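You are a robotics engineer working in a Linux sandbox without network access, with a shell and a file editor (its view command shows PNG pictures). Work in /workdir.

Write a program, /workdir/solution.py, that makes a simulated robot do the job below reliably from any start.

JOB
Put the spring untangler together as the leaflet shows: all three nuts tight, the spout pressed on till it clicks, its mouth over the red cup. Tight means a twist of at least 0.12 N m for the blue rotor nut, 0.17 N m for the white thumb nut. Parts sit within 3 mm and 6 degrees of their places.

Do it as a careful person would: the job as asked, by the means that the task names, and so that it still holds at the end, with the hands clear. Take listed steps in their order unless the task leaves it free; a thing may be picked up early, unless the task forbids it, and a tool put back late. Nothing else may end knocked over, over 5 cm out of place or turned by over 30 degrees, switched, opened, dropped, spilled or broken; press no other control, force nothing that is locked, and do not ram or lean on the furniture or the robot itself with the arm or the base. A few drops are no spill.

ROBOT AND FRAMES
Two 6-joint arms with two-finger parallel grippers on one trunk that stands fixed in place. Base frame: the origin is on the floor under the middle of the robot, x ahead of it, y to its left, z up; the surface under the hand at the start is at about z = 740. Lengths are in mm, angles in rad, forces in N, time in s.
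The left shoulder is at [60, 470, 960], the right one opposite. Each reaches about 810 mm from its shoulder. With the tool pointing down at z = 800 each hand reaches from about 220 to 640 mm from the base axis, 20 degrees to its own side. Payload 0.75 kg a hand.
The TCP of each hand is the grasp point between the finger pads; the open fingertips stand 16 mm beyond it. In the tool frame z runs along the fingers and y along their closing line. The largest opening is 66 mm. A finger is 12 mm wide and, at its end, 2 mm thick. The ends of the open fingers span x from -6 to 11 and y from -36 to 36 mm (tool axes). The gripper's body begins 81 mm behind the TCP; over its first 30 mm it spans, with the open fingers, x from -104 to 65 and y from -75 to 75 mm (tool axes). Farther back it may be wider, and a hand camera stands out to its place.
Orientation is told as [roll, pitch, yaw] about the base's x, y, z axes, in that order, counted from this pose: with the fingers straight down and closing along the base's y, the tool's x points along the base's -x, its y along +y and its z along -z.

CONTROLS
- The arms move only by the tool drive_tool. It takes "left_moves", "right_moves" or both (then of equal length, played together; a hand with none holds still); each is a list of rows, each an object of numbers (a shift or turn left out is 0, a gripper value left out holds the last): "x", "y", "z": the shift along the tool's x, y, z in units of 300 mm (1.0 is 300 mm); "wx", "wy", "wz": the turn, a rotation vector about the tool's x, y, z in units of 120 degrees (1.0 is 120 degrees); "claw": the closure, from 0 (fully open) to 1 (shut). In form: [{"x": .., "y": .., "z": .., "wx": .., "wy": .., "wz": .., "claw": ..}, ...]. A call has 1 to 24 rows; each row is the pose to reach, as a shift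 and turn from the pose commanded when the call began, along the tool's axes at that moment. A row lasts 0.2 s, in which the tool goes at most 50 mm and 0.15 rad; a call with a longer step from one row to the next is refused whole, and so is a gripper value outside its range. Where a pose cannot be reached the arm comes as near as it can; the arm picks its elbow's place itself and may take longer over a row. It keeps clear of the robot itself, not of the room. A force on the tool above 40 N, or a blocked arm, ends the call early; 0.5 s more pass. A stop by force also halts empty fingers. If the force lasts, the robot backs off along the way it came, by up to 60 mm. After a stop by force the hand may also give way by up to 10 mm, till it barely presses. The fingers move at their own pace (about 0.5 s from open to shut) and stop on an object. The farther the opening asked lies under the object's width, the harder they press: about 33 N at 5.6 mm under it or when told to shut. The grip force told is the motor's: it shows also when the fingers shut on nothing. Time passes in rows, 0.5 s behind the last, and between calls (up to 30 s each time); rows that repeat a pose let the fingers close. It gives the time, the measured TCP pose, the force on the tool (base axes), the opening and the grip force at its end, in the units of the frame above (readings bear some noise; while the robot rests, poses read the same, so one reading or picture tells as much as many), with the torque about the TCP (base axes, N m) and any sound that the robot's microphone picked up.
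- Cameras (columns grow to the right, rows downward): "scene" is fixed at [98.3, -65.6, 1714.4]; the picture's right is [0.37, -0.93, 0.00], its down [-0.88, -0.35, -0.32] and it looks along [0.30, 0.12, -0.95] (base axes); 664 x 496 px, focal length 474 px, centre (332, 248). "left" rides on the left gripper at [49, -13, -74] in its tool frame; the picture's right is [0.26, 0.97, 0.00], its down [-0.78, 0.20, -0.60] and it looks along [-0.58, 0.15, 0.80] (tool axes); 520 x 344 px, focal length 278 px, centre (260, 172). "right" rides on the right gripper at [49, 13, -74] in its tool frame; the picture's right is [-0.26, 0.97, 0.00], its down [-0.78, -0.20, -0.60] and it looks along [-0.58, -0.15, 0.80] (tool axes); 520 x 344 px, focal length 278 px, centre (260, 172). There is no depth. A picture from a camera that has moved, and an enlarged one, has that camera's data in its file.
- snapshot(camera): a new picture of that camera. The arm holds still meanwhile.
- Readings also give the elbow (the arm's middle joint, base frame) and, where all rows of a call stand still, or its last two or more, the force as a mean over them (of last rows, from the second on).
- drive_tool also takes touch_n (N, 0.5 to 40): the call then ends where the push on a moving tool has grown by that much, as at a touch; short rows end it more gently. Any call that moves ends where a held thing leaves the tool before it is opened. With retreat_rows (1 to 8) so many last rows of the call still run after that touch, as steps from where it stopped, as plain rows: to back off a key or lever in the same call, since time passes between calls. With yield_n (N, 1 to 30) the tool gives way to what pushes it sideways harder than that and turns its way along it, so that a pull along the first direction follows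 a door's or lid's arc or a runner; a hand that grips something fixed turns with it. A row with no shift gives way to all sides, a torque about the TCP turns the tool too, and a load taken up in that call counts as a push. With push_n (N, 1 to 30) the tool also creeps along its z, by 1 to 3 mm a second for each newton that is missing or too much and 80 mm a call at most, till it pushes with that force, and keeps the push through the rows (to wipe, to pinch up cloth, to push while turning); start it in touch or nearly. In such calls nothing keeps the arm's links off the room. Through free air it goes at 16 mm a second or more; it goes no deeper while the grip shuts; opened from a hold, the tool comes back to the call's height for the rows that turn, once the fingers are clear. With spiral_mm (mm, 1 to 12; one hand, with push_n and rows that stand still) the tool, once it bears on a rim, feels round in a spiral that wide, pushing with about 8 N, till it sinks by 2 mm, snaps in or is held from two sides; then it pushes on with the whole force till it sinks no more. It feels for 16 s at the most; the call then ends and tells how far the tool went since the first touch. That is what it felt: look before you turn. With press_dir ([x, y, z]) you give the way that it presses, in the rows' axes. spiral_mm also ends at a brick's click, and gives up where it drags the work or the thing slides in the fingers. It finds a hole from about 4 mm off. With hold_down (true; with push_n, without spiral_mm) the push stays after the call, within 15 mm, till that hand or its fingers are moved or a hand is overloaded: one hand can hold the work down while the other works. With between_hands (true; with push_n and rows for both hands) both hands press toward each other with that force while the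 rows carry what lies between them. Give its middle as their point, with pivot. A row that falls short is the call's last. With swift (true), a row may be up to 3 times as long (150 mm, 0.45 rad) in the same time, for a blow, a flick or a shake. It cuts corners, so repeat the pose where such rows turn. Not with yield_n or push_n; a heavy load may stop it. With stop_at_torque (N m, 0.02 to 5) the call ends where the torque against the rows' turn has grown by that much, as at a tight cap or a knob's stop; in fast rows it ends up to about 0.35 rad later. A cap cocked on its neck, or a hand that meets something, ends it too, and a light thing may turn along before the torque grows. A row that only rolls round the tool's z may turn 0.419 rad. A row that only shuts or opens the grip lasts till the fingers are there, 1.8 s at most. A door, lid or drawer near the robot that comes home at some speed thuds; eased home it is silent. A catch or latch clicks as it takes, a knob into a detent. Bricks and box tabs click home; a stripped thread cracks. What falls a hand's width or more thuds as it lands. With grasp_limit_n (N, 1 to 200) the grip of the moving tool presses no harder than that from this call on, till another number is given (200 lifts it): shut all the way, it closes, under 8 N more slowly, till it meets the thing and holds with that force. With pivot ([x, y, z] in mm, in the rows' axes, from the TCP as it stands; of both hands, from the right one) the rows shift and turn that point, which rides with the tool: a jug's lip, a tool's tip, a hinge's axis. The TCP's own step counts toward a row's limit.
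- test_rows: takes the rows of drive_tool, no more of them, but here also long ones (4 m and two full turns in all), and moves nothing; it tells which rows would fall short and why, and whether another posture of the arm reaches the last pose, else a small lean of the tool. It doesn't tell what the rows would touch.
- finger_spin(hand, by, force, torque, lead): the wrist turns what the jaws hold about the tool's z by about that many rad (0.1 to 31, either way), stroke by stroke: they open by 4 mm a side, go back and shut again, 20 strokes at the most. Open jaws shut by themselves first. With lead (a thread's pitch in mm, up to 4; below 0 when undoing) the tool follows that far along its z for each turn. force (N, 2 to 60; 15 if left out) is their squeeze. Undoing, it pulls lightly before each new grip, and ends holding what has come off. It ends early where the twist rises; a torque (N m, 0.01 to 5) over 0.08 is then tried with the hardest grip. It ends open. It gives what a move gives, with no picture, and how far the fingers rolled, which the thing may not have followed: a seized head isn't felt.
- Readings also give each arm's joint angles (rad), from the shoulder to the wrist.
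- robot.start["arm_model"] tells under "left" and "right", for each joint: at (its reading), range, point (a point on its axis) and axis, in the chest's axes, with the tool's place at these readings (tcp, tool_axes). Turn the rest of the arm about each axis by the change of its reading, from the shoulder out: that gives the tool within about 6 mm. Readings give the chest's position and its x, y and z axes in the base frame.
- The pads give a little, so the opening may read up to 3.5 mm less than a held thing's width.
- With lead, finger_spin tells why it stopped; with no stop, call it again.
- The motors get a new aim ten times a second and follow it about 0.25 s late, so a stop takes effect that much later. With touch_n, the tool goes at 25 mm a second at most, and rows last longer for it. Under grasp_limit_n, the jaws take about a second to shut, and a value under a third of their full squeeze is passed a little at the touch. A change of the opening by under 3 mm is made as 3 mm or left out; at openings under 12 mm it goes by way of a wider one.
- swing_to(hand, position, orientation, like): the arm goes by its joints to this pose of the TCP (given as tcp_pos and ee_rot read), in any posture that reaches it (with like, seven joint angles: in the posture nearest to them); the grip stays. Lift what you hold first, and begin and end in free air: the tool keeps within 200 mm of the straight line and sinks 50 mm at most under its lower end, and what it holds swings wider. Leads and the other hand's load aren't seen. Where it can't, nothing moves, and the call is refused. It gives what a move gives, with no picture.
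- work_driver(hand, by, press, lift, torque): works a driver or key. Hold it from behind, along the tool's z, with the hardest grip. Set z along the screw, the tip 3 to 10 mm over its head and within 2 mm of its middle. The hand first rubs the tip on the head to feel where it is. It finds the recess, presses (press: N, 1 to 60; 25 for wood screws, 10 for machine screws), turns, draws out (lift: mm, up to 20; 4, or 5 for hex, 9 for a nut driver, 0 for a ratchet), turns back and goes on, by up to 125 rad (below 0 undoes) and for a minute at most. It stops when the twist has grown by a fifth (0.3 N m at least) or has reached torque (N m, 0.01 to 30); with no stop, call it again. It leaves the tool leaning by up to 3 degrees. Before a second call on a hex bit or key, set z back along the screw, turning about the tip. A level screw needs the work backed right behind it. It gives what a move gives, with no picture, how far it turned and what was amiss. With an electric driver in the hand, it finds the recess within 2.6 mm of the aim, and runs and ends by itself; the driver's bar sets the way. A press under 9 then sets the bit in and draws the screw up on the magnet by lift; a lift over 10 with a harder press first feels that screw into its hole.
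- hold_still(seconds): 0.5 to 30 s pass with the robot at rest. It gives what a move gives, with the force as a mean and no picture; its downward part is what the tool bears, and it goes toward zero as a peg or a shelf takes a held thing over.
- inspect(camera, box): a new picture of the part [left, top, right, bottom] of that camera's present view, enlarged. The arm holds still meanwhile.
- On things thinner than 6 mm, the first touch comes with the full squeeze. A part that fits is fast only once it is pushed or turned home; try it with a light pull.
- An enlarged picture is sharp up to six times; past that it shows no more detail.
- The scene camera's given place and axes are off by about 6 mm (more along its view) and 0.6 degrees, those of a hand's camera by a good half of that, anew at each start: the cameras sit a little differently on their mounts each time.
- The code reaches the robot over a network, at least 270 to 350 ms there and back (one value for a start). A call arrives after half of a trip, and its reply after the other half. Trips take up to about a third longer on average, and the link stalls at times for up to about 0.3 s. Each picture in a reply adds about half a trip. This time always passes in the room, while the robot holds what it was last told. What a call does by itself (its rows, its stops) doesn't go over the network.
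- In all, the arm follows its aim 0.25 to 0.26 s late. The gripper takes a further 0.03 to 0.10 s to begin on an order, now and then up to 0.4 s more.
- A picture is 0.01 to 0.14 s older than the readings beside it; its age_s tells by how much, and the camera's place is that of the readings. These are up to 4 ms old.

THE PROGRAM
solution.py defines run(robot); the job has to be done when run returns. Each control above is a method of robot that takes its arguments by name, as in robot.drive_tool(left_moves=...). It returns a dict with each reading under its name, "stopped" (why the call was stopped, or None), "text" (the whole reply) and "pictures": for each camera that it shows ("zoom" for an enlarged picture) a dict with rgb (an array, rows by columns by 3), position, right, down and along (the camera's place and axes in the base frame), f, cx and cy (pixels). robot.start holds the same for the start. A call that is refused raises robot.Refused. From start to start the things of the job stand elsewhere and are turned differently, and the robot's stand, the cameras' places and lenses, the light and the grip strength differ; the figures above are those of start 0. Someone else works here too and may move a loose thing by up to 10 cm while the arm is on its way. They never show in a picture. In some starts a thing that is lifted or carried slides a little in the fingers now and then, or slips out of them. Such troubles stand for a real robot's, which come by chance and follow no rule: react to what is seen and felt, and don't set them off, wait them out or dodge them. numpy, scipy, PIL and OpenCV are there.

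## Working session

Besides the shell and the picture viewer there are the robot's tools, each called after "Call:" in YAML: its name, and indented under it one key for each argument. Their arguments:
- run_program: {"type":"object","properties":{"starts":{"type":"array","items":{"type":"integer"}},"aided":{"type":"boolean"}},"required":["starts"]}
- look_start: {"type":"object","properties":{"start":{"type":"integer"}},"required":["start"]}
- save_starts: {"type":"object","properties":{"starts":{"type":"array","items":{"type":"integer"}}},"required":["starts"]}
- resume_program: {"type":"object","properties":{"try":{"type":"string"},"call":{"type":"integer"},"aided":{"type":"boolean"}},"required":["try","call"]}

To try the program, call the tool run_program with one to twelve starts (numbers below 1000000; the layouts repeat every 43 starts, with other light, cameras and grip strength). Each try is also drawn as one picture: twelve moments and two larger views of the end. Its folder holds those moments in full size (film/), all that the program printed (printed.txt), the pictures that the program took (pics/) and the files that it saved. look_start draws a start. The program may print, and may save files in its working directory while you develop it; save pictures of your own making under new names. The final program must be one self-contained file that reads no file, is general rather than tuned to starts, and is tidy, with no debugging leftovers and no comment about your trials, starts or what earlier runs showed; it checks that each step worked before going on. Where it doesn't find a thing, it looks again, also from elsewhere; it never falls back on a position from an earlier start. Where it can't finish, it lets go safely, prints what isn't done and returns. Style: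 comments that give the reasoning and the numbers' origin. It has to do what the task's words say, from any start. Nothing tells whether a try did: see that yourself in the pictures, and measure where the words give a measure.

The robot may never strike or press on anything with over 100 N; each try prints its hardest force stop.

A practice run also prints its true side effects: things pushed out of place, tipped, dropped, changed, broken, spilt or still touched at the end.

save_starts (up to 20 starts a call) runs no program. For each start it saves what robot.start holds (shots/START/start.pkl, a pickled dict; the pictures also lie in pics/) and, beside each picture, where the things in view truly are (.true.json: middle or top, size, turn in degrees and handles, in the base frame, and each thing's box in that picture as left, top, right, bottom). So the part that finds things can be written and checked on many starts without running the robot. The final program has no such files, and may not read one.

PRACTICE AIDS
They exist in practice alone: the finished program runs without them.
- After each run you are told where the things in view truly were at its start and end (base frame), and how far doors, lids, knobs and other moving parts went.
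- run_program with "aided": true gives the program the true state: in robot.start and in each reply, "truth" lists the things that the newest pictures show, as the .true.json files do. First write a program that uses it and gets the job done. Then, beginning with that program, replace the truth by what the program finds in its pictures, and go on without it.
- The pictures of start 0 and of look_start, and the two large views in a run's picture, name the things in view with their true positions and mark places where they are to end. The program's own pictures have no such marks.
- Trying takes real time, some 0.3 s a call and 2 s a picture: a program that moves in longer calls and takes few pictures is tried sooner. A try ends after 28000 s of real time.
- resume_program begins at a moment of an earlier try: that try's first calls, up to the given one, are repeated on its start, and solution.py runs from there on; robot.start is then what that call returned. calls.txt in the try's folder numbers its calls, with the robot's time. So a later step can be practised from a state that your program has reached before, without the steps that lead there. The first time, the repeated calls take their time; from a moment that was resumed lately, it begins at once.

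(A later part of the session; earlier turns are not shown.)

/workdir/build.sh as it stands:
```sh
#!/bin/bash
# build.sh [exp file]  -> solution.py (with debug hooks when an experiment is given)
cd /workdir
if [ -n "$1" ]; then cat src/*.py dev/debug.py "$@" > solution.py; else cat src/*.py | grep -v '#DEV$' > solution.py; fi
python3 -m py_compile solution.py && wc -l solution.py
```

```bash
cd /workdir && ./build.sh && awk 'length>100' solution.py | head; grep -n "DEV" solution.py | head; python3 -c "import solution; print('ok')"; sed -n 1,560p solution.py
```

```text
3005 solution.py
ok
"""Puts the spring untangler together with two soft, inexact arms.

Order, from the leaflet: base, rotor, blue nut, drum, lid, two white nuts, cup, spout, funnel.

The arms' readings are off by degrees and their joints stick, so every part has a measured edge
model that is fitted to the pictures: on the table to grasp it, in the fingers to know how it is
held, and on the base to know where the hand truly is. Lengths are in mm, angles in rad, and a
pose is a 4 x 4 matrix.
"""
from copy import copy
from functools import lru_cache
from itertools import combinations, product

import cv2
import numpy as np
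from scipy import ndimage
from scipy.optimize import least_squares
from scipy.spatial import ConvexHull, cKDTree
from scipy.spatial.transform import Rotation

PI, DEG = np.pi, np.pi / 180
UP = np.array([0.0, 0.0, 1.0])
TABLE = 740.0
HANDS = ("left", "right")


class Trouble(Exception):
    """A step can't be carried out as things stand."""


# --------------------------------------------------------------------------------------- poses

def turn(vector):
    return Rotation.from_rotvec(vector).as_matrix()


def turn_of(R):
    return Rotation.from_matrix(R[:3, :3]).as_rotvec()


def rx(a):
    c, s = np.cos(a), np.sin(a)
    return np.array([[1, 0, 0], [0, c, -s], [0, s, c]])


def ry(a):
    c, s = np.cos(a), np.sin(a)
    return np.array([[c, 0, s], [0, 1, 0], [-s, 0, c]])


def rz(a):
    c, s = np.cos(a), np.sin(a)
    return np.array([[c, -s, 0], [s, c, 0], [0, 0, 1]])


def pose(p=(0, 0, 0), R=None):
    T = np.eye(4)
    T[:3, 3] = p
    if R is not None:
        T[:3, :3] = R
    return T


def inv(T):
    return pose(-T[:3, :3].T @ T[:3, 3], T[:3, :3].T)


def apply(T, points):
    return np.asarray(points, float) @ T[:3, :3].T + T[:3, 3]


def nudge(x):
    """The pose of a six-vector: shift, then rotation vector."""
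    return pose(x[:3], turn(x[3:]))


def gap(A, B):
    """The six-vector that leads from A to B, in A's axes."""
    D = inv(A) @ B
    return np.r_[D[:3, 3], turn_of(D)]


def adjoint(T):
    """Takes a six-vector in T's own axes to the axes that T is given in."""
    R, A = T[:3, :3], np.zeros((6, 6))
    A[:3, :3] = A[3:, 3:] = R
    A[:3, 3:] = np.cross(T[:3, 3], R.T).T
    return A


def spread(shift, degrees):
    """Covariance of a six-vector from its standard deviations."""
    return np.diag(np.r_[np.ones(3) * shift, np.ones(3) * degrees * DEG] ** 2)


def flat(x, y, yaw=0.0, z=TABLE):
    return pose((x, y, z), rz(yaw))


def yaw_of(T):
    return np.arctan2(T[1, 0], T[0, 0])


def wrap(a):
    return (a + PI) % (2 * PI) - PI


def norm(v):
    return float(np.linalg.norm(v))


def unit(v):
    return np.asarray(v, float) / norm(v)


# ---------------------------------------------------------------------------------- kinematics

# Link lengths and the upper arm's crank, from the joint points of robot.start["arm_model"].
UPPER_ARM, FOREARM, HAND, CRANK = 305.9, 300.0, 200.0, 0.1974
SHOULDER = {"left": np.array([60.0, 470.0, 960.0]), "right": np.array([60.0, -470.0, 960.0])}
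MIRROR = {"left": -1, "right": 1}
JOINT_LOW = np.array([-3.05, -1.81, 0.22, -3.05, -1.83, -3.05])
JOINT_HIGH = np.array([3.05, 1.22, 3.10, 3.05, 2.19, 3.05])
DOWN = np.diag([-1.0, 1.0, -1.0])


def forward(hand, q):
    s = MIRROR[hand]
    waist = rz(s * q[0])
    fore = waist @ ry(q[1] + q[2])
    R = fore @ rz(s * q[3]) @ ry(q[4]) @ rz(s * q[5])
    upper = waist @ ry(q[1] + CRANK)
    return pose(SHOULDER[hand] + UPPER_ARM * upper[:, 2] + FOREARM * fore[:, 2] + HAND * R[:, 2], R)


def backward(hand, T, like=None):
    """Joint angles with the elbow up, nearest to `like`; None where the arm is too short."""
    s = MIRROR[hand]
    w = T[:3, 3] - HAND * T[:3, 2] - SHOULDER[hand]
    d = norm(w)
    if not 100 < d < UPPER_ARM + FOREARM - 0.01:
        return None
    heading = np.arctan2(w[1], w[0])
    inner = np.arccos((UPPER_ARM ** 2 + d * d - FOREARM ** 2) / (2 * UPPER_ARM * d))
    q1 = np.arctan2(np.hypot(w[0], w[1]), w[2]) - inner - CRANK
    q2 = np.arccos((d * d - UPPER_ARM ** 2 - FOREARM ** 2) / (2 * UPPER_ARM * FOREARM)) + CRANK
    M = (rz(heading) @ ry(q1 + q2)).T @ T[:3, :3]
    q3, q4 = np.arctan2(M[1, 2], M[0, 2]), np.arccos(np.clip(M[2, 2], -1, 1))
    q5 = np.arctan2(M[2, 1], -M[2, 0])
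    if abs(wrap(s * q3 - (0 if like is None else like[3]))) > PI / 2:
        q3, q4, q5 = wrap(q3 + PI), -q4, wrap(q5 + PI)
    q = np.array([s * heading, q1, q2, s * q3, q4, s * q5])
    if like is not None:
        q[5] = like[5] + wrap(q[5] - like[5])
    return q


def jacobian(hand, q):
    """Shift of the TCP and turn of the tool, in base axes, for each joint."""
    s = MIRROR[hand]
    T, waist = forward(hand, q), rz(s * q[0])
    fore = waist @ ry(q[1] + q[2])
    elbow = SHOULDER[hand] + UPPER_ARM * (waist @ ry(q[1] + CRANK))[:, 2]
    wrist = T[:3, 3] - HAND * T[:3, 2]
    axes = np.array([s * UP, waist[:, 1], waist[:, 1], s * fore[:, 2],
                     (fore @ rz(s * q[3]))[:, 1], s * T[:3, 2]])
    points = np.array([SHOULDER[hand], SHOULDER[hand], elbow, wrist, wrist, wrist])
    return np.vstack([np.cross(axes, T[:3, 3] - points).T, axes.T])


def camera_mount(hand):
    """The hand camera's nominal pose in the tool frame, as the task gives it."""
    s = MIRROR[hand]
    axes = np.array([[-0.2567 * s, 0.9665, 0], [-0.7752, -0.2060 * s, -0.5972],
                     [-0.5772, -0.1532 * s, 0.8021]])
    return pose((48.9, 12.6 * s, -74.1), Rotation.from_matrix(axes.T).as_matrix())


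# -------------------------------------------------------------------------------------- shapes

class Shape:
    """A rigid thing: the edges that a picture shows of it, coloured spots, and its solid."""

    def __init__(self):
        self.points, self.tangents = np.zeros((0, 3)), np.zeros((0, 3))
        self.spots, self.spot_normals, self.colours = np.zeros((0, 3)), np.zeros((0, 3)), []
        self.limbs, self.pipes = [], []               # outlines that depend on the viewpoint
        self.cones, self.blocks, self.balls = [], [], []
        self.underside = None                         # a Shape of edges that show from below only

    def edge(self, points, tangents):
        self.points = np.vstack([self.points, points])
        self.tangents = np.vstack([self.tangents, tangents])

    def circle(self, x, y, z, r, first=0.0, last=2 * PI, step=2.0):
        n = max(int(r * (last - first) / step), int(2.5 * (last - first)))
        a = first + (np.arange(n) + 0.5) / n * (last - first)
        self.edge(np.c_[x + r * np.cos(a), y + r * np.sin(a), z + 0 * a],
                  np.c_[-np.sin(a), np.cos(a), 0 * a])

    def line(self, a, b, step=2.5):
        a, b = np.array(a, float), np.array(b, float)
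        n = max(2, int(norm(b - a) / step))
        t = (np.arange(n)[:, None] + 1) / (n + 1)
        self.edge(a + t * (b - a), np.tile(unit(b - a), (n, 1)))

    def cone(self, x, y, z0, z1, r0, r1=None, outline=True, solid=True):
        cone = (x, y, z0, z1, r0, r0 if r1 is None else r1)
        if outline:
            self.limbs.append(cone)
        if solid:
            self.cones.append(cone)

    def hull(self, corners):
        hull = ConvexHull(corners)
        planes = np.unique(hull.equations.round(5), axis=0)
        self.blocks.append((planes[:, :3], -planes[:, 3], hull.points[hull.simplices]))

    def block(self, low, high):
        self.hull(list(product(*zip(low, high))))

    def paint(self, colour, spots, normals=UP):
        spots = np.array(spots, float)
        self.spots = np.vstack([self.spots, spots])
        self.spot_normals = np.vstack([self.spot_normals, np.broadcast_to(normals, spots.shape)])
        self.colours += [colour] * len(spots)

    def paint_ring(self, colour, x, y, z, r, n, facing=(0, 1)):
        """Spots on a circle; `facing` is their normal's outward and upward part."""
        a = (np.arange(n) + 0.5) * 2 * PI / n
        out = np.c_[np.cos(a), np.sin(a), 0 * a]
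        self.paint(colour, [x, y, z] + r * out, facing[0] * out + facing[1] * UP)

    def bottom(self, colour, *radii):
        """A flat underside with circles of these radii on it."""
        self.underside = Shape()
        for r in radii:
            self.underside.circle(0, 0, 0, r, step=min(0.2 * r, 2))
        self.paint_ring(colour, 0, 0, 0, 0.8 * max(radii), 10, (0, -1))

    def edges(self, eye):
        """Edge points and their tangents as seen from `eye`, hidden ones included."""
        shapes = [self, self.underside] if self.underside and eye[2] < 0 else [self]
        P, T = [s.points for s in shapes], [s.tangents for s in shapes]
        for x, y, z0, z1, r0, r1 in self.limbs:
            e = eye - [x, y, z0]
            cosine = (r0 + (r1 - r0) / (z1 - z0) * e[2]) / max(np.hypot(e[0], e[1]), 1e-6)
            if abs(cosine) > 0.95:
                continue
            n = max(2, int(np.hypot(z1 - z0, r1 - r0) / 2.5))
            t = (np.arange(n)[:, None] + 1) / (n + 1)
            for side in (1, -1):
                a = np.arctan2(e[1], e[0]) + side * np.arccos(cosine)
                out = np.array([np.cos(a), np.sin(a), 0])
                low, high = [x, y, z0] + r0 * out, [x, y, z1] + r1 * out
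                P.append(low + t * (high - low))
                T.append(np.tile(unit(high - low), (n, 1)))
        for middle, along, r in self.pipes:
            v = eye - middle
            v -= along * (v * along).sum(1, keepdims=True)
            d = np.maximum(np.linalg.norm(v, axis=1, keepdims=True), r)
            for side in (1, -1):
                P.append(middle + r / d * (r / d * v
                                           + side * np.sqrt(1 - (r / d) ** 2) * np.cross(along, v)))
                T.append(along)
        return np.vstack(P), np.vstack(T)

    def hides(self, P, eye, grow=-0.3):
        """Which of the points the solid, grown by `grow`, covers as seen from `eye`."""
        D = eye - P
        hidden = np.zeros(len(P), bool)
        for normals, limits, _ in self.blocks:
            room, rate = limits + grow - P @ normals.T, D @ normals.T
            t = room / np.where(abs(rate) < 1e-9, 1e-9, rate)
            hidden |= (np.where(rate <= -1e-9, t, 0).max(1).clip(0)
                       < np.where(rate > -1e-9, t, 1).min(1).clip(None, 1))
        for centre, r in self.balls:
            t = (((centre - P) * D).sum(1) / (D * D).sum(1)).clip(0, 1)
            hidden |= np.linalg.norm(centre - P - t[:, None] * D, axis=1) < r + grow
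        rise = np.where(abs(D[:, 2]) < 1e-9, 1e-9, D[:, 2])
        for x, y, z0, z1, r0, r1 in self.cones:
            a, b = (z0 - grow - P[:, 2]) / rise, (z1 + grow - P[:, 2]) / rise
            low, high = np.minimum(a, b).clip(0), np.maximum(a, b).clip(None, 1)
            slope = (r1 - r0) / (z1 - z0)
            r, dr, off = r0 + grow + slope * (P[:, 2] - z0), slope * rise, P[:, :2] - [x, y]
            A = (D[:, :2] ** 2).sum(1) - dr * dr
            B, C = (off * D[:, :2]).sum(1) - r * dr, (off * off).sum(1) - r * r
            nearest = np.clip(-B / np.maximum(A, 1e-9), low, np.maximum(low, high))
            hidden |= (low < high) & (np.min([A * t * t + 2 * B * t + C
                                              for t in (low, nearest, high)], axis=0) < 0)
        return hidden

    def skin(self, step=3.0):
        """Points all over the solid's surface, for keeping clear of it."""
        out = []
        for x, y, z0, z1, r0, r1 in self.cones or self.limbs:
            rings = [(z0 + t * (z1 - z0), r0 + t * (r1 - r0))
                     for t in np.linspace(0, 1, int((z1 - z0) / step) + 2)]
            if self.cones:
                rings += [(z1, r) for r in np.arange(0, r1, step)]
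            for z, r in rings:
                a = np.linspace(0, 2 * PI, int(2 * PI * r / step) + 4)
                out.append(np.c_[x + r * np.cos(a), y + r * np.sin(a), z + 0 * a])
        for a, b, c in (triangle for *_, triangles in self.blocks for triangle in triangles):
            for t in np.linspace(0, 1, int(max(norm(b - a), norm(c - a)) / step) + 2):
                out.append(np.linspace(a + t * (b - a), a + t * (c - a),
                                       int(t * norm(c - b) / step) + 2))
        ways = np.array([unit(v) for v in np.mgrid[-1:2, -1:2, -1:2].reshape(3, -1).T if v.any()])
        out = np.vstack(out + [centre + r * ways for centre, r in self.balls])
        return out[np.unique((out / (0.7 * step)).round(), axis=0, return_index=True)[1]]


# All sizes below were measured by fitting these same edges to close-ups from many sides. A part's
# origin is the middle of its underside, and z points up as it sits in the finished untangler.
RING_TOP, DISC_TOP, COLLAR_TOP, SHAFT_TIP, ROD_TIP = 72.0, 76.2, 80.2, 109.6, 166.0
ROD_Y, DISH_X, DISH_FLOOR, DISH_TOP = 52.0, 92.0, 72.0, 78.0
ROTOR_HEIGHT, DRUM_HEIGHT, LID_THICK = 16.0, 70.0, 8.0
LID_TOP = RING_TOP + DRUM_HEIGHT + LID_THICK
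SOCKET_X, SOCKET_TOP, SPIGOT_X, SPIGOT_TOP = -18.0, 22.0, 24.0, 20.0
SPOUT_RISE, SPOUT_SPAN, SPOUT_COLLAR, FUNNEL_SUNK = 33.0, 67.0, 15.7, 17.0
PLATE = np.array([(-58, -62), (126, -62), (126, 62), (-58, 62)], float)


def base_shape():
    """Origin on the table under the shaft; x points to the cup's dish."""
    s = Shape()
    for a, b in zip(PLATE, np.roll(PLATE, 1, 0)):
        s.line((*a, 10), (*b, 10), step=4)
    s.block((-58, -62, 0), (126, 62, 10))
    s.paint("grey", [(x, y, 10) for x in range(-48, 120, 24) for y in (-52, -26, 26, 52)])
    s.cone(0, 0, 10, 66, 41.9)                                                     # motor
    s.circle(0, 0, 11, 41.8, step=4)
    s.paint_ring("blue", 0, 0, 22, 41.7, 16, (1, 0))
    s.cone(0, 0, 66, RING_TOP, 47, outline=False)
    s.circle(0, 0, 66, 47, step=4)
    s.circle(0, 0, RING_TOP, 47, step=3)
    s.cone(0, 0, 70, DISC_TOP, 36, outline=False)
    s.circle(0, 0, DISC_TOP, 36, step=3)
    s.paint_ring("grey", 0, 0, DISC_TOP, 26, 12)
    s.block((-10, -61, 65), (10, 61, 71.4))                                        # the rods' ears
    for side in (1, -1):
        corners = [(x, side * y, 71.4) for x, y in ((-10, 47), (-10, 61), (10, 61), (10, 47))]
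        for a, b in zip(corners, corners[1:]):
            s.line(a, b)
        s.cone(0, side * ROD_Y, RING_TOP, ROD_TIP - 1, 2.8)
        s.circle(0, side * ROD_Y, ROD_TIP, 2)
    s.cone(0, 0, 75, COLLAR_TOP, 7, outline=False)                                 # shaft
    s.circle(0, 0, COLLAR_TOP, 7)
    s.cone(0, 0, COLLAR_TOP, 95.4, 3.9)
    s.cone(0, 0, 95.4, SHAFT_TIP - 1, 2.8)
    s.circle(0, 0, SHAFT_TIP, 2)
    s.cone(DISH_X, 0, 10, 66, 11.9)                                                # dish
    s.cone(DISH_X, 0, 66, DISH_TOP, 28.5)
    s.circle(DISH_X, 0, 66, 28.5, step=3)
    s.circle(DISH_X, 0, DISH_TOP + 0.4, 28.5, step=3)
    s.circle(DISH_X, 0, DISH_TOP - 0.4, 24.7, step=3)
    s.paint_ring("grey", DISH_X, 0, DISH_TOP, 14, 6)
    return s


def rotor_shape():
    s = Shape()
    s.cone(0, 0, 0, 4, 29, outline=False)
    s.circle(0, 0, 4, 29)
    s.cone(0, 0, 4, ROTOR_HEIGHT, 9)
    s.circle(0, 0, ROTOR_HEIGHT, 9, step=1)
    s.circle(0, 0, ROTOR_HEIGHT, 4.15, step=1)
    s.block((-28, -1.5, 0), (28, 1.5, 14))
    s.block((-1.5, -28, 0), (1.5, 28, 14))
    for k in range(4):
        for side in (1.5, -1.5):
            s.line(rz(k * PI / 2) @ (10, side, 14), rz(k * PI / 2) @ (28, side, 14))
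    s.paint_ring("orange", 0, 0, 4, 24, 16)
    s.paint_ring("orange", 0, 0, ROTOR_HEIGHT, 6.5, 6)
    s.bottom("orange", 29, 4.15)
    return s


def nut_shape(colour, r, height, boss):
    s = Shape()
    s.cone(0, 0, 0, 5.6, boss, outline=False)
    s.cone(0, 0, 5.6, height, r)
    s.circle(0, 0, height, r, step=1)
    s.circle(0, 0, 5.6, r)
    s.circle(0, 0, height, 3.05, step=0.6)
    s.paint_ring(colour, 0, 0, height, r - 2.5, 12)
    s.paint_ring(colour, 0, 0, height, 5.5, 6)
    s.paint_ring(colour, 0, 0, 10, r, 10, (1, 0))
    s.paint("dark", [(0, 0, height), (0, 0, 0)], [UP, -UP])
    s.bottom(colour, boss, 3.05)
    return s


def drum_shape():
    s = Shape()
    s.cone(0, 0, 0, DRUM_HEIGHT, 40, solid=False)              # one sees through it
    for z, r in product((0, DRUM_HEIGHT), (37, 40)):
        s.circle(0, 0, z, r, step=2.5)
    for z in (15, 35, 55):
        s.paint_ring("glass", 0, 0, z, 40, 14, (1, 0))
    return s


def lid_shape():
    """The spigot for the spout lies toward +x, the funnel's socket toward -x."""
    s, big, small = Shape(), 43.0, 9.1
    a = np.arcsin((big - small) / ROD_Y)
    for half in (0, PI):
        s.circle(0, 0, LID_THICK, big, half - a, half + a)
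        s.circle(0, ROD_Y * np.cos(half), LID_THICK, small, half + a, half + PI - a)
        s.circle(0, ROD_Y * np.cos(half), LID_THICK, 3.85, step=0.8)
        for side in (1, -1):
            s.line(rz(half) @ (side * big * np.cos(a), big * np.sin(a), LID_THICK),
                   rz(half) @ (side * small * np.cos(a), ROD_Y + small * np.sin(a), LID_THICK))
    s.underside = Shape()
    s.underside.edge(s.points * (1, 1, 0), s.tangents)
    s.underside.circle(SOCKET_X, 0, 0, 9.35)
    s.underside.circle(SPIGOT_X, 0, 0, 4.75, step=1)
    for t in np.linspace(-1, 1, 17):
        s.cone(0, t * ROD_Y, 0, LID_THICK, big - (big - small) * abs(t), outline=False)
    s.cone(SOCKET_X, 0, LID_THICK, SOCKET_TOP, 12.4, outline=False)
    s.circle(SOCKET_X, 0, SOCKET_TOP, 12.4)
    s.circle(SOCKET_X, 0, SOCKET_TOP, 9.35)
    s.cone(SPIGOT_X, 0, LID_THICK, SPIGOT_TOP - 1, 7.9)
    s.circle(SPIGOT_X, 0, SPIGOT_TOP, 7.0, step=1)
    s.circle(SPIGOT_X, 0, SPIGOT_TOP, 4.75, step=1)
    s.paint("dark", [(x * k, y, LID_THICK) for k in (1, -1) for x, y in
                     ((3, 0), (36, 12), (36, -12), (24, 28), (24, -28), (8, 24), (8, -24),
                      (10, 44), (10, -44))])
    s.paint_ring("grey", SPIGOT_X, 0, SPIGOT_TOP, 6.2, 6)
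    s.paint_ring("dark", 0, 0, 0, 34, 10, (0, -1))
    return s


def cup_shape():
    s = Shape()
    s.cone(0, 0, 0, 48, 24)
    s.circle(0, 0, 48, 24, step=1.5)
    s.circle(0, 0, 48, 21.8, step=1.5)
    s.circle(0, 0, 0, 24)
    s.paint_ring("red", 0, 0, 48, 19, 12)
    for z in (8, 36):
        s.paint_ring("red", 0, 0, z, 24, 12, (1, 0))
    s.paint_ring("red", 0, 0, 0, 16, 10, (0, -1))
    return s


def funnel_shape():
    s = Shape()
    s.cone(0, 0, 0, 13, 8)
    s.cone(0, 0, 13, 42, 9, 28)
    s.cone(0, 0, 42, 52, 28)
    s.circle(0, 0, 52, 28, step=1.5)
    s.circle(0, 0, 52, 25.8, step=1.5)
    s.circle(0, 0, 42, 28)
    s.paint_ring("yellow", 0, 0, 52, 23, 14)
    s.paint_ring("yellow", 0, 0, 52, 12, 6)
    for z, r in ((6, 8), (20, 13.6), (34, 22.8), (46, 28)):
        s.paint_ring("yellow", 0, 0, z, r, 10, (1, -0.6 * (13 < z < 42)))
    s.bottom("yellow", 7.7, 5.5)
    return s


def spout_shape():
    """Origin in the mouth of the collar that goes on the lid; x points to the outlet."""
    s, r, inner, outer, mouth = Shape(), 7.9, 10.0, 16.0, -8.0
    path = [((0, 0, z), UP) for z in np.linspace(SPOUT_COLLAR + 1.5, SPOUT_RISE - inner, 3)]
    path += [((inner * (1 - np.cos(a)), 0, SPOUT_RISE - inner * (1 - np.sin(a))),
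              (np.sin(a), 0, np.cos(a))) for a in np.linspace(0, PI / 2, 9)[1:-1]]
    path += [((x, 0, SPOUT_RISE), (1, 0, 0)) for x in np.linspace(inner, SPOUT_SPAN - outer, 18)]
    path += [((SPOUT_SPAN - outer * (1 - np.sin(a)), 0, SPOUT_RISE - outer * (1 - np.cos(a))),
              (np.cos(a), 0, -np.sin(a))) for a in np.linspace(0, PI / 2, 11)[1:-1]]
    middle, along = (np.array(v, float) for v in zip(*path))
    s.pipes.append((middle, along, r))
    s.balls += [(centre, r - 0.2) for centre in middle]
    s.cone(0, 0, 0, SPOUT_COLLAR, 11)
    s.cone(SPOUT_SPAN, 0, mouth, SPOUT_RISE - outer, r)
    s.circle(0, 0, 0, 11, step=1.5)
    s.circle(0, 0, SPOUT_COLLAR, 11, step=1.5)
    s.circle(SPOUT_SPAN, 0, mouth, r, step=1.5)
    inside = [*middle[::2], *[(SPOUT_SPAN, 0, z) for z in (-3, 2, 7, 12)],
              *[(x, 0, z) for x in (-6, 0, 6) for z in (4, 11)]]
    s.paint("white", inside, (0, 0, 0))                       # no normal: seen from any side
    return s


def board_shape():
    """The wooden peg board: no part of the job, but parts may lie on or against it."""
    s, corners = Shape(), np.array([(-49, -62), (49, -62), (49, 62), (-49, 62)])
    for a, b in zip(corners, np.roll(corners, 1, 0)):
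        s.line((*a, 12), (*b, 12))
    s.block((-49, -62, 0), (49, 62, 12))
    for x, y, low, top, r in ((-10.8, 28.3, 12, 26, 4.7), (-31, -40, 12, 25.6, 11),
                              (-31, -40, 25.6, 38, 6.5), (36.2, -41.4, 12, 20.5, 10.3)):
        s.cone(x, y, low, top, r, outline=False)
        s.circle(x, y, top, r, step=2.5)
    s.paint("wood", [(x, y, 12) for x in range(-40, 41, 20) for y in range(-52, 53, 26)])
    return s


SHAPES = {"base": base_shape(), "board": board_shape(), "rotor": rotor_shape(),
          "drum": drum_shape(), "lid": lid_shape(), "cup": cup_shape(), "funnel": funnel_shape(),
          "spout": spout_shape(), "blue nut": nut_shape("blue", 11.5, 14, 7.2),
          "white nut": nut_shape("white", 12.1, 15, 7.6)}


@lru_cache(maxsize=None)
def skin(name):
    if name == "drum":                                # its edge model has no solid
        return np.vstack([SHAPES[name].skin(2.5) * (k, k, 1) for k in (1, 37 / 40)])
    return SHAPES[name].skin(2.5)


def size_of(name):
    return np.ptp(skin(name), axis=0).max() / 2


def colour_of(name):
    colours = SHAPES[name].colours
    return max(colours, key=colours.count)


def middle_of(name, T):
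    points = skin(name)
    return apply(T, (points.min(0) + points.max(0)) / 2)


FINGER_TIP, PAD_X, WIDEST = 16.0, 3.4, 66.0


@lru_cache(maxsize=None)
def fingers_shape(opening):
    """Both fingers in the tool frame: wedges whose middle lies PAD_X off the wrist's axis."""
    s = Shape()
    for side in (1, -1):
        def corner(back, across, outer):
            half, y = ((5.0 + 0.21 * back, min(1.8 + 0.43 * back, 26)) if outer
                       else (4.6 + 0.35 * back, 0.095 * back))
            return PAD_X + across * min(half, 28), side * (opening / 2 + y), FINGER_TIP - back
        s.hull([corner(*c) for c in product((0, 56, 67, 92), (1, -1), (0, 1))])
        s.line(corner(0.1, 1, 0), corner(0.4, -1, 0), step=1.5)
        s.line(corner(1, 1, 1), corner(33, 1, 1), step=1.5)
        s.line(corner(1, -1, 0), corner(30, -1, 0), step=1.5)
    return s


def hand_shape():
    """The gripper behind the fingers: rail, camera, the block opposite it, and the wrist."""
    s = Shape()
    s.block((-25, -76, -112), (28, 76, -76))
    s.block((25, -28, -105), (66, 28, -67))
    s.block((-114, -28, -150), (-25, 28, -100))
    s.block((-40, -42, -240), (40, 42, -112))
    return s


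# ------------------------------------------------------------------------------ parts and holds

class Hold:
    """A way to grip a part: the tool's pose in the part's frame, and the width between the pads."""
```

```bash
cd /workdir && sed -n 560,1090p solution.py
```

```text
    """A way to grip a part: the tool's pose in the part's frame, and the width between the pads."""

    def __init__(self, contact, closing, approach, width, beyond=6.0, pad=PAD_X, fits=True,
                 cost=0.0):
        R = np.array([np.cross(closing, approach), closing, approach]).T
        self.G = pose(contact - R @ (pad, 0, FINGER_TIP - beyond), R)
        self.contact, self.width, self.beyond, self.cost = contact, width, beyond, cost
        self.fits = fits                              # whether the part can be assembled so
        self.opening, self.margin = min(width + 13, WIDEST), 2.5      # margin: to its neighbours

    def slid(self, G):
        """This hold as it has really turned out."""
        hold = copy(self)
        hold.G = G
        return hold

    def snug(self):
        """This hold for a tight spot: the fingers open less and don't go as deep."""
        hold = self.slid(self.G @ pose((0, 0, 2.5 - self.beyond)))
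        hold.opening, hold.margin = self.width + 6.5, 1.4
        return hold


def fan(contact, closing, approach, width, leans, both=False, **details):
    """Holds that lean about the closing line, so that the pads stay flat on the part."""
    closings = [np.array(closing, float)] + both * [-np.array(closing, float)]
    return [Hold(np.array(contact, float), c, turn(np.multiply(closing, lean * DEG)) @ approach,
                 width, **details) for c in closings for lean in leans]


def make_holds():
    x, y, down = np.eye(3)[0], np.eye(3)[1], -UP
    upright = (0, 15, -15, 30, -30, 42, -42, 52, -52)
    fallen = (70, -70, 90, -90, 110, -110, 135, -135, 160, -160, 180)
    holds = {
        "rotor": (fan((20, 0, 11.5), y, down, 3, upright[:3], beyond=5)
                  + fan((21, 0, 11.5), y, down, 3, upright[:7], True, beyond=2.5, fits=False,
                        cost=1)),
        "drum": fan((0, 38.5, 62), y, down, 3, upright, True, beyond=7),
        "lid": [h for a in np.arange(12) * PI / 6
                for h in fan((SOCKET_X, 0, 17), rz(a) @ y, down, 24.8, upright[:7], beyond=5.5)],
        "spout": fan((3, 0, 25.5), y, down, 15.8, (0, 12, -12), True),
        "base": []}
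    for a in np.arange(24) * PI / 12:                 # round things, which let the base swivel
        holds["base"] += fan((DISH_X, 0, 72), rz(a) @ y, down, 57, upright)
        holds["base"] += fan((0, 0, 90), rz(a) @ y, down, 7.8, upright, cost=2)
    for side in (1, -1):
        for along in (30, 38, 46):
            holds["spout"] += fan((along, 0, SPOUT_RISE), UP, side * y, 15.8, upright, True,
                                  beyond=4.5, fits=False)
        for leg, width in (((SPOUT_SPAN, 0, 3), 15.8), ((0, 0, 8), 22)):
            holds["spout"] += fan(leg, x, side * y, width, upright, True, beyond=4.5, fits=False,
                                  cost=2)
    for name, height, width in (("cup", 36, 48), ("funnel", 47, 56)):
        holds[name] = fan((0, 0, height), y, down, width, upright)
        holds[name] += fan((0, 0, height), y, down, width, fallen, fits=False)
    for name, width in (("blue nut", 23), ("white nut", 24.4)):
        # To be spun, a nut has to sit on the wrist's axis.
        holds[name] = fan((0, 0, 10), y, down, width, (0,), pad=0)
        holds[name] += fan((0, 0, 10), y, down, width, upright[1:] + fallen[:6], fits=False)
        holds[name] += fan((0, 0, 6.4), y, down, width, fallen[6:], beyond=3.5, fits=False)
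    return holds


HOLDS = make_holds()
ROUND = [pose(R=rz(a)) for a in np.arange(24) * PI / 12]
# Turns about its own axis that leave a part looking the same.
SAME = {"rotor": ROUND[::6], **dict.fromkeys(("lid", "spout", "base", "board"), ROUND[:1])}


class Part:
    """`place` is its pose on the base, `entry` how far above that it meets what it goes on."""

    def __init__(self, name, place=(0, 0, 0), entry=0.0):
        self.name, self.shape = name, SHAPES[name]
        self.place, self.entry = pose(place), entry
        self.hover = 45.0 if name == "drum" else entry + 16           # the drum, over the rotor
        self.T, self.fitted = None, False             # T: where it lies; None while not known
        self.hold = self.came_from = None             # how and where it was last picked up
        self.missed = False                           # whether a glance has once found it gone
        self.astray = False                           # whether it may have landed on the untangler
        self.height, self.tight = 0.0, False          # of a nut on its thread
        self.same = SAME.get(name, ROUND)
        self.turns = ROUND if name == "rotor" else self.same          # that it may be fitted with


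def make_parts():
    """In the leaflet's order."""
    hub, lid = COLLAR_TOP + ROTOR_HEIGHT, RING_TOP + DRUM_HEIGHT
    return [Part("rotor", (0, 0, COLLAR_TOP), SHAFT_TIP - COLLAR_TOP),
            Part("blue nut", (0, 0, hub), SHAFT_TIP - hub),
            Part("drum", (0, 0, RING_TOP), DISC_TOP - RING_TOP),
            Part("lid", (0, 0, lid), ROD_TIP - lid),
            Part("white nut", (0, ROD_Y, LID_TOP), ROD_TIP - LID_TOP),
            Part("white nut", (0, -ROD_Y, LID_TOP), ROD_TIP - LID_TOP),
            Part("cup", (DISH_X, 0, DISH_FLOOR), DISH_TOP - DISH_FLOOR),
            Part("spout", (SPIGOT_X, 0, LID_TOP), SPIGOT_TOP - LID_THICK),
            Part("funnel", (SOCKET_X, 0, lid + SOCKET_TOP - FUNNEL_SUNK), FUNNEL_SUNK)]


# Thin plastic is held gently, in N.
GRIP_LIMIT = {"cup": 12, "funnel": 12}


def laid(name, R):
    """The pose in which a thing in this attitude touches the table, centred on the origin."""
    points = skin(name) @ R[:3, :3].T
    low, high = points.min(0), points.max(0)
    return pose(-np.r_[(low + high)[:2] / 2, low[2]], R[:3, :3])


def make_rests():
    """The attitudes in which each thing can lie on the table, the usual one first."""
    side, over = ry(PI / 2), rx(PI)
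    # On its side the funnel rests on its band and the tip of its stem, the spout on its collar.
    rests = {"blue nut": [side, over], "white nut": [side, over], "cup": [side, over],
             "rotor": [over], "lid": [over], "drum": [side], "base": [], "board": [],
             "funnel": [ry(np.arctan2(42, 20)), over]}
    rests = {name: [np.eye(3)] + more for name, more in rests.items()}
    rests["spout"] = [ry(2.5 * DEG) @ rx(side * 90 * DEG) for side in (1, -1)]
    return {name: [laid(name, R) for R in rests[name]] for name in rests}


RESTS = make_rests()


def levelled(name, T):
    """T set exactly to a resting attitude, if it is within 4 degrees of one."""
    middle = skin(name).mean(0)
    for rest in RESTS[name] if name != "spout" else []:
        up = T[:3, :3] @ rest[2, :3]
        if name not in SAME:                          # a round thing rests at any turn
            up = T[:3, :3] @ np.r_[unit(T[2, :2] + 1e-9) * norm(rest[2, :2]), rest[2, 2]]
        if up[2] > np.cos(4 * DEG):
            R = turn(np.cross(up, UP)) @ T[:3, :3]
            return pose(apply(T, middle) - R @ middle, R)
    return T


def spinless(part, cov):
    """Takes the freedom to turn about its own axis from a round thing: no picture shows it."""
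    if part.name in SAME:
        return cov
    keep = np.diag([1, 1, 1, 1, 1, 0.0])
    return keep @ cov @ keep + spread(0.01, 0.01)


def perched(name, T):
    """Whether a thing is up on the untangler rather than down on the table."""
    return apply(T, skin(name))[:, 2].min() > TABLE + 40


def resting(part, T, shift, height=0.8, tilt=0.5):
    """Uncertainty of a thing that lies about and may be `shift` mm off."""
    if part.name == "spout":                          # it may lie propped on other things
        height, tilt = max(height, 0.5 + 0.5 * shift), max(tilt, 1 + shift)
    elif perched(part.name, T):
        height, tilt = max(height, 1 + shift), max(tilt, 2 + 2 * shift)
    return spinless(part, seen_from(pose(middle_of(part.name, T)), T, (shift, shift, height),
                                    (tilt, tilt, 1.5 * shift)))


def convincing(name, found, expected=False):
    """The drum has hardly a colour of its own, and glare can hide the lid's. Less is asked of a
    thing that is expected there, since a hand that comes close casts its shadow on it."""
    paint = ((found.paint_in_shade if expected else found.paint) > 0.45
             or name == "lid" and found.edges > (0.55 if expected else 0.7))
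    if name == "drum":                                # on its side, any straight edge would fit it
        paint = found.paint > 0.1 or found.T[2, 2] > 0.9
    return (found.count >= (300 if name == "base" else 20) and found.edges > 0.45
            and found.all_round > 0.12 and paint)


# -------------------------------------------------------------------------------------- vision

# Colours are told in log(R/G), log(B/G) and log brightness. The table's green, the commonest colour
# of any view, gives each camera's cast: neutral grey lies this far from it.
GREY_FROM_GREEN = np.array([0.24, 0.17, 0.0])
# Hue (degrees), its half width and the least strength of each paint in that plane.
PAINTS = {"orange": (-52, 16, 0.62), "red": (-8, 18, 0.5), "yellow": (-83, 12, 0.85),
          "blue": (139, 28, 0.35), "green": (-143, 20, 0.17), "wood": (-55, 18, 0.3)}
WAYS = 8                                              # edge directions that are told apart


def ramp(v, low, high):
    return np.clip((v - low) / (high - low), 0, 1)


def log_colour(rgb):
    v = np.log(cv2.GaussianBlur(rgb.astype(np.float32), (0, 0), 0.9) + 6)
    return np.dstack([v[..., 0] - v[..., 1], v[..., 2] - v[..., 1], v.mean(2)])


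def green_in(rgb):
    """The table's log colour in a wide view, whatever the camera's cast: the colour that is common
    there while the grey that goes with it, of leaflets and robot, is common too."""
    v, step = log_colour(rgb).reshape(-1, 3), 0.02
    counts = np.histogram2d(*v[v[:, 2] > 3.5, :2].T, 100, [(-1, 1)] * 2)[0]
    counts = ndimage.gaussian_filter(counts, 1.5)
    both = counts * ndimage.shift(counts, -GREY_FROM_GREEN[:2] / step, order=1)
    hue = (np.array(np.unravel_index(both.argmax(), both.shape)) + 0.5) * step - 1
    return np.r_[hue, 4.5]


def table_colour(rgb, usual):
    """The table's log colour in this picture and the share of the picture that it fills."""
    v = log_colour(rgb)
    green = (v[..., :2] < usual[:2] + 0.11).all(-1) & (v[..., 2] > 3.5)
    return (np.median(v[green], axis=0), green.mean()) if green.any() else (usual, 0.0)


class Picture:
    def __init__(self, data, green, camera=None):
        self.rgb, self.f, self.green, self.camera = data["rgb"], float(data["f"]), green, camera
        self.q = self.opening = None                  # of the arm that carries the camera
        self.centre = np.array([data["cx"], data["cy"]]) - 0.5
        self.size = np.array(self.rgb.shape[1::-1])
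        axes = np.array([data["right"], data["down"], data["along"]]).T
        self.told = pose(data["position"], Rotation.from_matrix(axes).as_matrix())
        self.pose = self.told                         # replaced by the calibrated pose
        self.blinds = []                              # (shape, pose in the camera's frame)
        self.cache = {}
        self.grain = float(np.median(np.linalg.norm(self.soft[2:] - self.soft[:-2], axis=2))) / 2

    @property
    def soft(self):
        """The picture smoothed; the square root evens out the grain between light and dark."""
        if "soft" not in self.cache:
            smooth = cv2.GaussianBlur(self.rgb.astype(np.float32), (0, 0), 0.9)
            self.cache["soft"] = np.sqrt(smooth + 4)
        return self.cache["soft"]

    def pixels(self, in_camera):
        return self.centre + self.f * in_camera[..., :2] / np.maximum(in_camera[..., 2:], 1.0)

    def project(self, points):
        return self.pixels(apply(inv(self.pose), points))

    def inside(self, uv, margin=3):
        return ((uv >= margin) & (uv <= self.size - 1 - margin)).all(-1)

    def read(self, image, points):
        """What an image of this picture's size holds where these points show; 0 out of view."""
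        seen = apply(inv(self.pose), points)
        uv, values = self.pixels(seen), np.zeros(len(points), image.dtype)
        ok = (seen[:, 2] > 20) & self.inside(uv, 0)
        values[ok] = image[tuple(uv[ok].round().astype(int).T[::-1])]
        return values

    def colour(self, name):
        """How well each pixel matches a colour, 0 to 1."""
        if "hue" not in self.cache:
            v = log_colour(self.rgb) - (self.green + GREY_FROM_GREEN).astype(np.float32)
            self.cache["hue"] = (np.arctan2(v[..., 1], v[..., 0]) / DEG,
                                 np.hypot(v[..., 0], v[..., 1]), v[..., 2])
        if name not in self.cache:
            hue, strength, light = self.cache["hue"]

            def near(middle, width):
                return ramp(abs((hue - middle + 180) % 360 - 180), 1.4 * width, 0.8 * width)
            if name in PAINTS:
                middle, width, least = PAINTS[name]
                match = near(middle, width) * ramp(strength, 0.6 * least, 1.1 * least)
            elif name == "glass":                     # the drum turns the green behind it bluish
                match = near(172, 22) * ramp(strength, 0.07, 0.13) * ramp(strength, 0.45, 0.3)
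            else:
                low, high = {"grey": (-0.5, -0.2), "white": (-0.1, 0.3), "dark": (-0.1, -0.4)}[name]
                match = ramp(strength, 0.2, 0.11) * ramp(light, low, high)
            self.cache[name] = match.astype(np.float32)
        return self.cache[name]

    def evidence(self, blur, colours):
        """Maps of edge strength for each direction, then of the colours, at half size."""
        if "ways" not in self.cache:
            gx, gy = (cv2.Sobel(self.soft, -1, *d, ksize=5) / 128 for d in ((1, 0), (0, 1)))
            xx, xy, yy = ((a * b).sum(2) for a, b in ((gx, gx), (gx, gy), (gy, gy)))
            xx, xy, yy = (cv2.GaussianBlur(m, (0, 0), 1.0) for m in (xx, xy, yy))
            scale = xx + yy + (0.03 + 1.5 * self.grain) ** 2
            angles = np.arange(WAYS) * 2 * PI / WAYS
            self.cache["ways"] = [np.maximum(((xx - yy) * c + 2 * xy * s) / scale, 0) ** 2
                                  for c, s in np.float32([np.cos(angles), np.sin(angles)]).T]
        key = (blur, tuple(colours))
        if key not in self.cache:
            def smooth(m, sigma):
                half = cv2.resize(m.astype(np.float32), None, fx=0.5, fy=0.5,
                                  interpolation=cv2.INTER_AREA)
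                return cv2.GaussianBlur(half, (0, 0), max(sigma / 2, 0.3))
            # Busy backgrounds such as the leaflet have edges everywhere: only the excess counts.
            busy = smooth(np.mean(self.cache["ways"], axis=0), 10)
            maps = [(smooth(m, blur) - busy) * (1 + blur / 4) for m in self.cache["ways"]]
            maps += [smooth(self.colour(name), blur / 2) - 0.3 for name in colours]
            self.cache[key] = np.pad(np.array(maps), ((0, 0), (1, 1), (1, 1)))
        return self.cache[key]

    def look_up(self, maps, layer, uv):
        u = np.clip(uv[..., 0] * 0.5 + 1.25, 0, maps.shape[2] - 1).astype(np.int32)
        v = np.clip(uv[..., 1] * 0.5 + 1.25, 0, maps.shape[1] - 1).astype(np.int32)
        return maps[layer, v, u]

    def crossings(self, uv, normal, reach):
        """Edge strength along each normal, out to `reach` pixels either way."""
        steps = np.arange(-reach - 1, reach + 2)[None, :, None]
        along, total = np.c_[-normal[:, 1], normal[:, 0]], 0
        for side in (-3, -1.5, 0, 1.5, 3):
            at = (uv[:, None] + steps * normal[:, None] + side * along[:, None]).astype(np.float32)
            total = total + cv2.remap(self.soft, at[..., 0], at[..., 1], cv2.INTER_CUBIC,
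                                      borderMode=cv2.BORDER_REPLICATE)
        return np.linalg.norm(total[:, 2:] - total[:, :-2], axis=2) / 10


class Sight:
    """What one picture should show of a body: a list of (shape, pose on the body)."""

    def __init__(self, picture, body, T, others=()):
        self.picture = picture
        self.to_camera = inv(picture.pose) @ T
        eye = inv(self.to_camera)[:3, 3]
        solids = [(s, inv(A), -0.3) for s, A in body]
        solids += [(s, inv(A) @ T, 1.0) for s, A in others]
        solids += [(s, inv(A) @ self.to_camera, 1.5) for s, A in picture.blinds]

        def shown(P, own=True):
            in_camera = apply(self.to_camera, P)
            ok = (in_camera[:, 2] > 15) & picture.inside(picture.pixels(in_camera))
            for shape, A, grow in solids[0 if own else len(body):]:
                ok[ok] = ~shape.hides(apply(A, P[ok]), apply(A, eye), grow)
            return ok
        edges = [(s.edges(apply(inv(A), eye)), A) for s, A in body]
        P = np.vstack([apply(A, p) for (p, _), A in edges])
        tangents = np.vstack([t @ A[:3, :3].T for (_, t), A in edges])
        ok = shown(P)
        self.points, self.in_camera = P[ok], apply(self.to_camera, P[ok])
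        self.uv = picture.pixels(self.in_camera)
        t = picture.pixels(apply(self.to_camera, P[ok] + 0.05 * tangents[ok])) - self.uv
        self.normal = np.c_[t[:, 1], -t[:, 0]] / (np.linalg.norm(t, axis=1, keepdims=True) + 1e-12)
        spots = np.vstack([apply(A, s.spots) for s, A in body])
        facing = np.vstack([s.spot_normals @ A[:3, :3].T for s, A in body])
        any_side = ~facing.any(1)
        ok = np.where(any_side, shown(spots, own=False), shown(spots + 0.5 * facing)
                      & ((facing * (eye - spots)).sum(1) > 0.15 * norm(eye)))
        self.spots = spots[ok]
        self.colours = [c for c, k in zip(sum((s.colours for s, _ in body), []), ok) if k]

    def outward(self):
        """The edges' normals, turned to point away from the middle of what shows."""
        middle = (self.uv.min(0) + self.uv.max(0)) / 2
        return self.normal * np.sign(((self.uv - middle) * self.normal).sum(1, keepdims=True))

    def slopes(self):
        """Pixels that each edge point moves along its normal for a six-vector of the body."""
        c, n = self.in_camera, self.normal
        g = np.c_[n / c[:, 2:], -(n * c[:, :2]).sum(1) / c[:, 2] ** 2] @ self.to_camera[:3, :3]
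        return self.picture.f * np.c_[g, np.cross(self.points, g)]

    def offsets(self, sigma):
        """Distance to the likeliest edge along each normal, and a weight (0 where none shows)."""
        reach = int(2.5 * sigma + 2)
        E = self.picture.crossings(self.uv, self.normal, reach)
        steps, middle = np.arange(1 - reach, reach), E[:, 1:-1]
        floor = 0.015 + 1.2 * self.picture.grain
        peak = (middle >= E[:, :-2]) & (middle > E[:, 2:]) & (middle > floor)
        merit = peak * np.sqrt(np.minimum(middle, 0.5)) * np.exp(-0.5 * (steps / sigma) ** 2)
        i, j = np.arange(len(E)), merit.argmax(1)
        a, b, c = E[i, j], E[i, j + 1], E[i, j + 2]
        found = merit.max(1) > 0
        between = np.where(found, 0.5 * (a - c) / np.minimum(a - 2 * b + c, -1e-9), 0)
        return steps[j] + between, found * ramp(b, 0.5 * floor, 0.15 + 2 * floor)

    def merit(self, R, p, blur):
        """Evidence for the body moved by each of the turns R and shifts p."""
        names = sorted(set(self.colours))
        skip = max(1, len(self.points) // 220)
        n = self.normal[::skip]
        layer = np.r_[np.round(np.arctan2(n[:, 1], n[:, 0]) / PI * WAYS) % WAYS,
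                      [WAYS + names.index(c) for c in self.colours]].astype(int)
        weight = np.r_[np.full(len(n), 1 / max(len(n), 1)),
                       np.full(len(self.spots), 0.6 / max(len(self.spots), 8))]
        P = np.vstack([self.points[::skip], self.spots]).astype(np.float32)
        C = self.to_camera
        moved = P @ (C[:3, :3] @ R).transpose(0, 2, 1).astype(np.float32)
        moved += apply(C, p)[:, None].astype(np.float32)
        maps = self.picture.evidence(blur, names)
        return self.picture.look_up(maps, layer, self.picture.pixels(moved)) @ weight

    def paint_match(self):
        """The share of the colours that show: as they are, and if a shadow may turn white grey."""
        if not len(self.spots):
            return 0.0, 0.0
        uv = self.picture.pixels(apply(self.to_camera, self.spots)).round().astype(int)
        return [np.mean([self.picture.colour(shade.get(c, c))[v, u] for c, (u, v)
                         in zip(self.colours, uv)]) for shade in ({}, {"white": "grey"})]


class Fit:
    """A fitted pose. `edges` is the share of its edges found, `paint` that of its colours, and
    `all_round` the share of edges found on the side that does worst."""

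    def __init__(self, T, information=np.zeros((6, 6)), edges=0.0, paints=(0.0, 0.0), count=0,
                 all_round=0.0):
        self.T, self.information = T, information
        self.edges, self.count, self.all_round = edges, count, all_round
        self.paint, self.paint_in_shade = paints
        self.merit = edges + 0.4 * self.paint


def settle(pictures, body, T, prior, cov, others=(), sigmas=(3, 2, 1.5, 1.2, 1)):
    """Robust least squares on the edges nearest to where the pose T puts them."""
    stiff = np.linalg.inv(cov)
    for sigma in sigmas:
        sights = [s for s in (Sight(p, body, T, others) for p in pictures) if len(s.points)]
        if not sights:
            return Fit(T)
        d, w = (np.concatenate(v) for v in zip(*(s.offsets(sigma) for s in sights)))
        J, x, off = np.vstack([s.slopes() for s in sights]), np.zeros(6), gap(T, prior)
        for _ in range(4):
            # Neighbouring points err together, so each counts as good to about 1.5 px only.
            weight = 0.45 * w / (1 + ((d - J @ x) / (0.6 * sigma)) ** 2)
            information = J.T @ (weight[:, None] * J)
            x = np.linalg.solve(information + stiff, J.T @ (weight * d) + stiff @ off)
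        T = T @ nudge(x)
    found = np.exp(-0.5 * ((d - J @ x) / 0.9) ** 2) * np.minimum(2 * w, 1)
    angles = np.arange(WAYS) * 2 * PI / WAYS
    outward = np.vstack([s.outward() for s in sights])
    ways = (outward @ [np.cos(angles), np.sin(angles)]).clip(0) ** 3
    all_round = ((found @ ways + 1) / (ways.sum(0) + 2)).min()     # a hidden side counts as half
    return Fit(T, information, float(found.mean()), np.mean([s.paint_match() for s in sights], 0),
               len(d), all_round)


def fit(pictures, body, prior, cov, others=(), rivals=3):
    """The body's pose near `prior`: a population search on blurred evidence, then `settle`."""
    sights = [s for s in (Sight(p, body, prior, others) for p in pictures) if len(s.points) > 8]
    if not sights:
        return Fit(prior)
    root = np.linalg.cholesky(cov)
    moves = np.vstack([s.slopes() for s in sights]) @ root
    # Steps are scaled so that each direction moves the edges by about the present blur.
    power, axes = np.linalg.eigh(moves.T @ moves / len(moves))
    reach = np.sqrt(power.clip(1e-9))
    rng = np.random.default_rng(0)
    z = np.vstack([np.zeros(6), 1.3 * rng.normal(size=(min(int(60 * reach[-1]) + 200, 2500), 6))])
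    for blur in [b for b in (12, 6, 3) if b < reach[-1]] + [1.5]:
        for size in (1.0, 0.6, 0.35):
            x = z @ root.T
            merit = sum(s.merit(turn(x[:, 3:]), x[:, :3], blur) for s in sights) / len(sights)
            z = z[np.argsort(0.003 * (z * z).sum(1) - merit)]
            best = []                                 # unlike leaders, so that rivals stay alive
            for candidate in z[:200]:
                if len(best) < 12 and all(norm((candidate - b) @ axes * reach) > size * blur
                                          for b in best):
                    best.append(candidate)
            best = np.array(best)
            step = np.minimum(size * blur / reach, 0.6) * rng.normal(size=(420, 6))
            parents = (len(best) * rng.random(420) ** 2).astype(int)
            z = np.vstack([best, best[parents] + step @ axes.T])
    starts = [prior @ nudge(root @ b) for b in best[:1]]
    starts += [prior @ nudge(root @ b) for b in best[1:]
               if norm((b - best[0]) @ axes * reach) > 2][:rivals - 1]
    rough = [settle(pictures, body, T, prior, cov, others, (2.5, 1.5)) for T in starts]
    return settle(pictures, body, max(rough, key=lambda f: f.merit).T, prior, cov, others,
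                  (1.5, 1.2, 1))


def tempered(name, found, prior, cov, eye):
    """One picture tells distance only by apparent size, and an edge may show 0.3 mm off. So along
    the line of sight the prior gets back some of the say that the fit has taken from it."""
    ray = apply(inv(found.T), eye) - middle_of(name, np.eye(4))
    noise = spread(0.1, 0.1)
    noise[:3, :3] += np.outer(ray, ray) * (0.6 / np.ptp(skin(name)[:, :2], axis=0).min()) ** 2
    stiff, kept = np.linalg.inv(cov), np.linalg.inv(np.eye(6) + found.information @ noise)
    return found.T @ nudge(np.linalg.solve(kept @ found.information + stiff,
                                           (np.eye(6) - kept) @ stiff @ gap(found.T, prior)))


def scan(picture, name, body, cell, taken=()):
    """(merit, rest, pose) of the likeliest ways in which a thing rests with its middle in this
    cell, and not where the points `taken` stand."""
    middle, radius = cell.mean(0), size_of(name)
    scale, blur = picture.f / norm(middle - picture.pose[:3, 3]), 1.2 + 0.08 * radius
    spots = np.mgrid[cell[0, 0]:cell[-1, 0]:1.4 * blur, cell[0, 1]:cell[-1, 1]:1.4 * blur,
                     middle[2]:middle[2] + 0.5].reshape(3, -1).T
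    if len(taken):
        spots = spots[cKDTree(taken[:, :2]).query(spots[:, :2])[0] > 0.4 * radius]
    uv = picture.project(spots + UP * skin(name)[:, 2].mean() * (name != "spout"))
    spots, uv = spots[picture.inside(uv)], uv[picture.inside(uv)].astype(int)
    if name != "drum":                                # its colour depends on what is behind it
        colour = picture.colour(colour_of(name))
        near, far = (cv2.blur(colour, (int(k * radius * scale) + 1,) * 2)[uv[:, 1], uv[:, 0]]
                     for k in (1.4, 5))
        spots = spots[(near > 0.12) & ((far < 0.55) | (radius > 30))]     # else it is the leaflet
    found = []
    for number, rest in enumerate(RESTS[name] if len(spots) else []):
        still = name not in SAME and abs(rest[2, 2]) > 0.99
        for yaw in np.arange(0, 1 if still else 90 if name == "rotor" else 360, 10) * DEG:
            T = flat(*spots.mean(0)[:2], yaw, middle[2]) @ rest
            sight, shifts = Sight(picture, body, T), (spots - spots.mean(0))
            if len(sight.points) > 8:
                merit = sight.merit(np.eye(3)[None].repeat(len(spots), 0), shifts @ T[:3, :3],
                                    round(blur * scale, 0) + 0.5)
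                for _ in range(2):
                    k = merit.argmax()
                    found.append((merit[k], number, pose(shifts[k]) @ T))
                    merit[np.linalg.norm(spots - spots[k], axis=1) < radius] = -np.inf
    return found


def spill(picture, name, T, beside):
    """The share of a thing's colour just outside its outline: high on a patch that is too big.
    The points `beside` are those of other things, which may have that colour too."""
    def mm_from(mask):
        pixels = cv2.distanceTransform(mask, cv2.DIST_L2, 3).clip(0, 1e4)
        return pixels * norm((T - picture.pose)[:3, 3]) / picture.f
    uv, theirs = (picture.project(P).astype(np.int32) for P in (apply(T, skin(name)), beside))
    outside, free = np.ones((2, *picture.rgb.shape[:2]), np.uint8)
    cv2.fillConvexPoly(outside, cv2.convexHull(uv), 0)
    free[tuple(theirs[picture.inside(theirs)].T[::-1])] = 0
    ring = (abs(mm_from(outside) - 4.5) < 2.5) & (mm_from(free) > 2.5)
    return float(picture.colour(colour_of(name))[ring].mean()) if ring.any() else 0.0


def alone(name):
    return [(SHAPES[name], np.eye(4))]


def seen_from(camera, T, shift, degrees):
    """What a camera's pose error means as an error of the body at T."""
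    A = adjoint(inv(T) @ camera)
    return A @ spread(shift, degrees) @ A.T


# ---------------------------------------------------------------------------------------- arms
```

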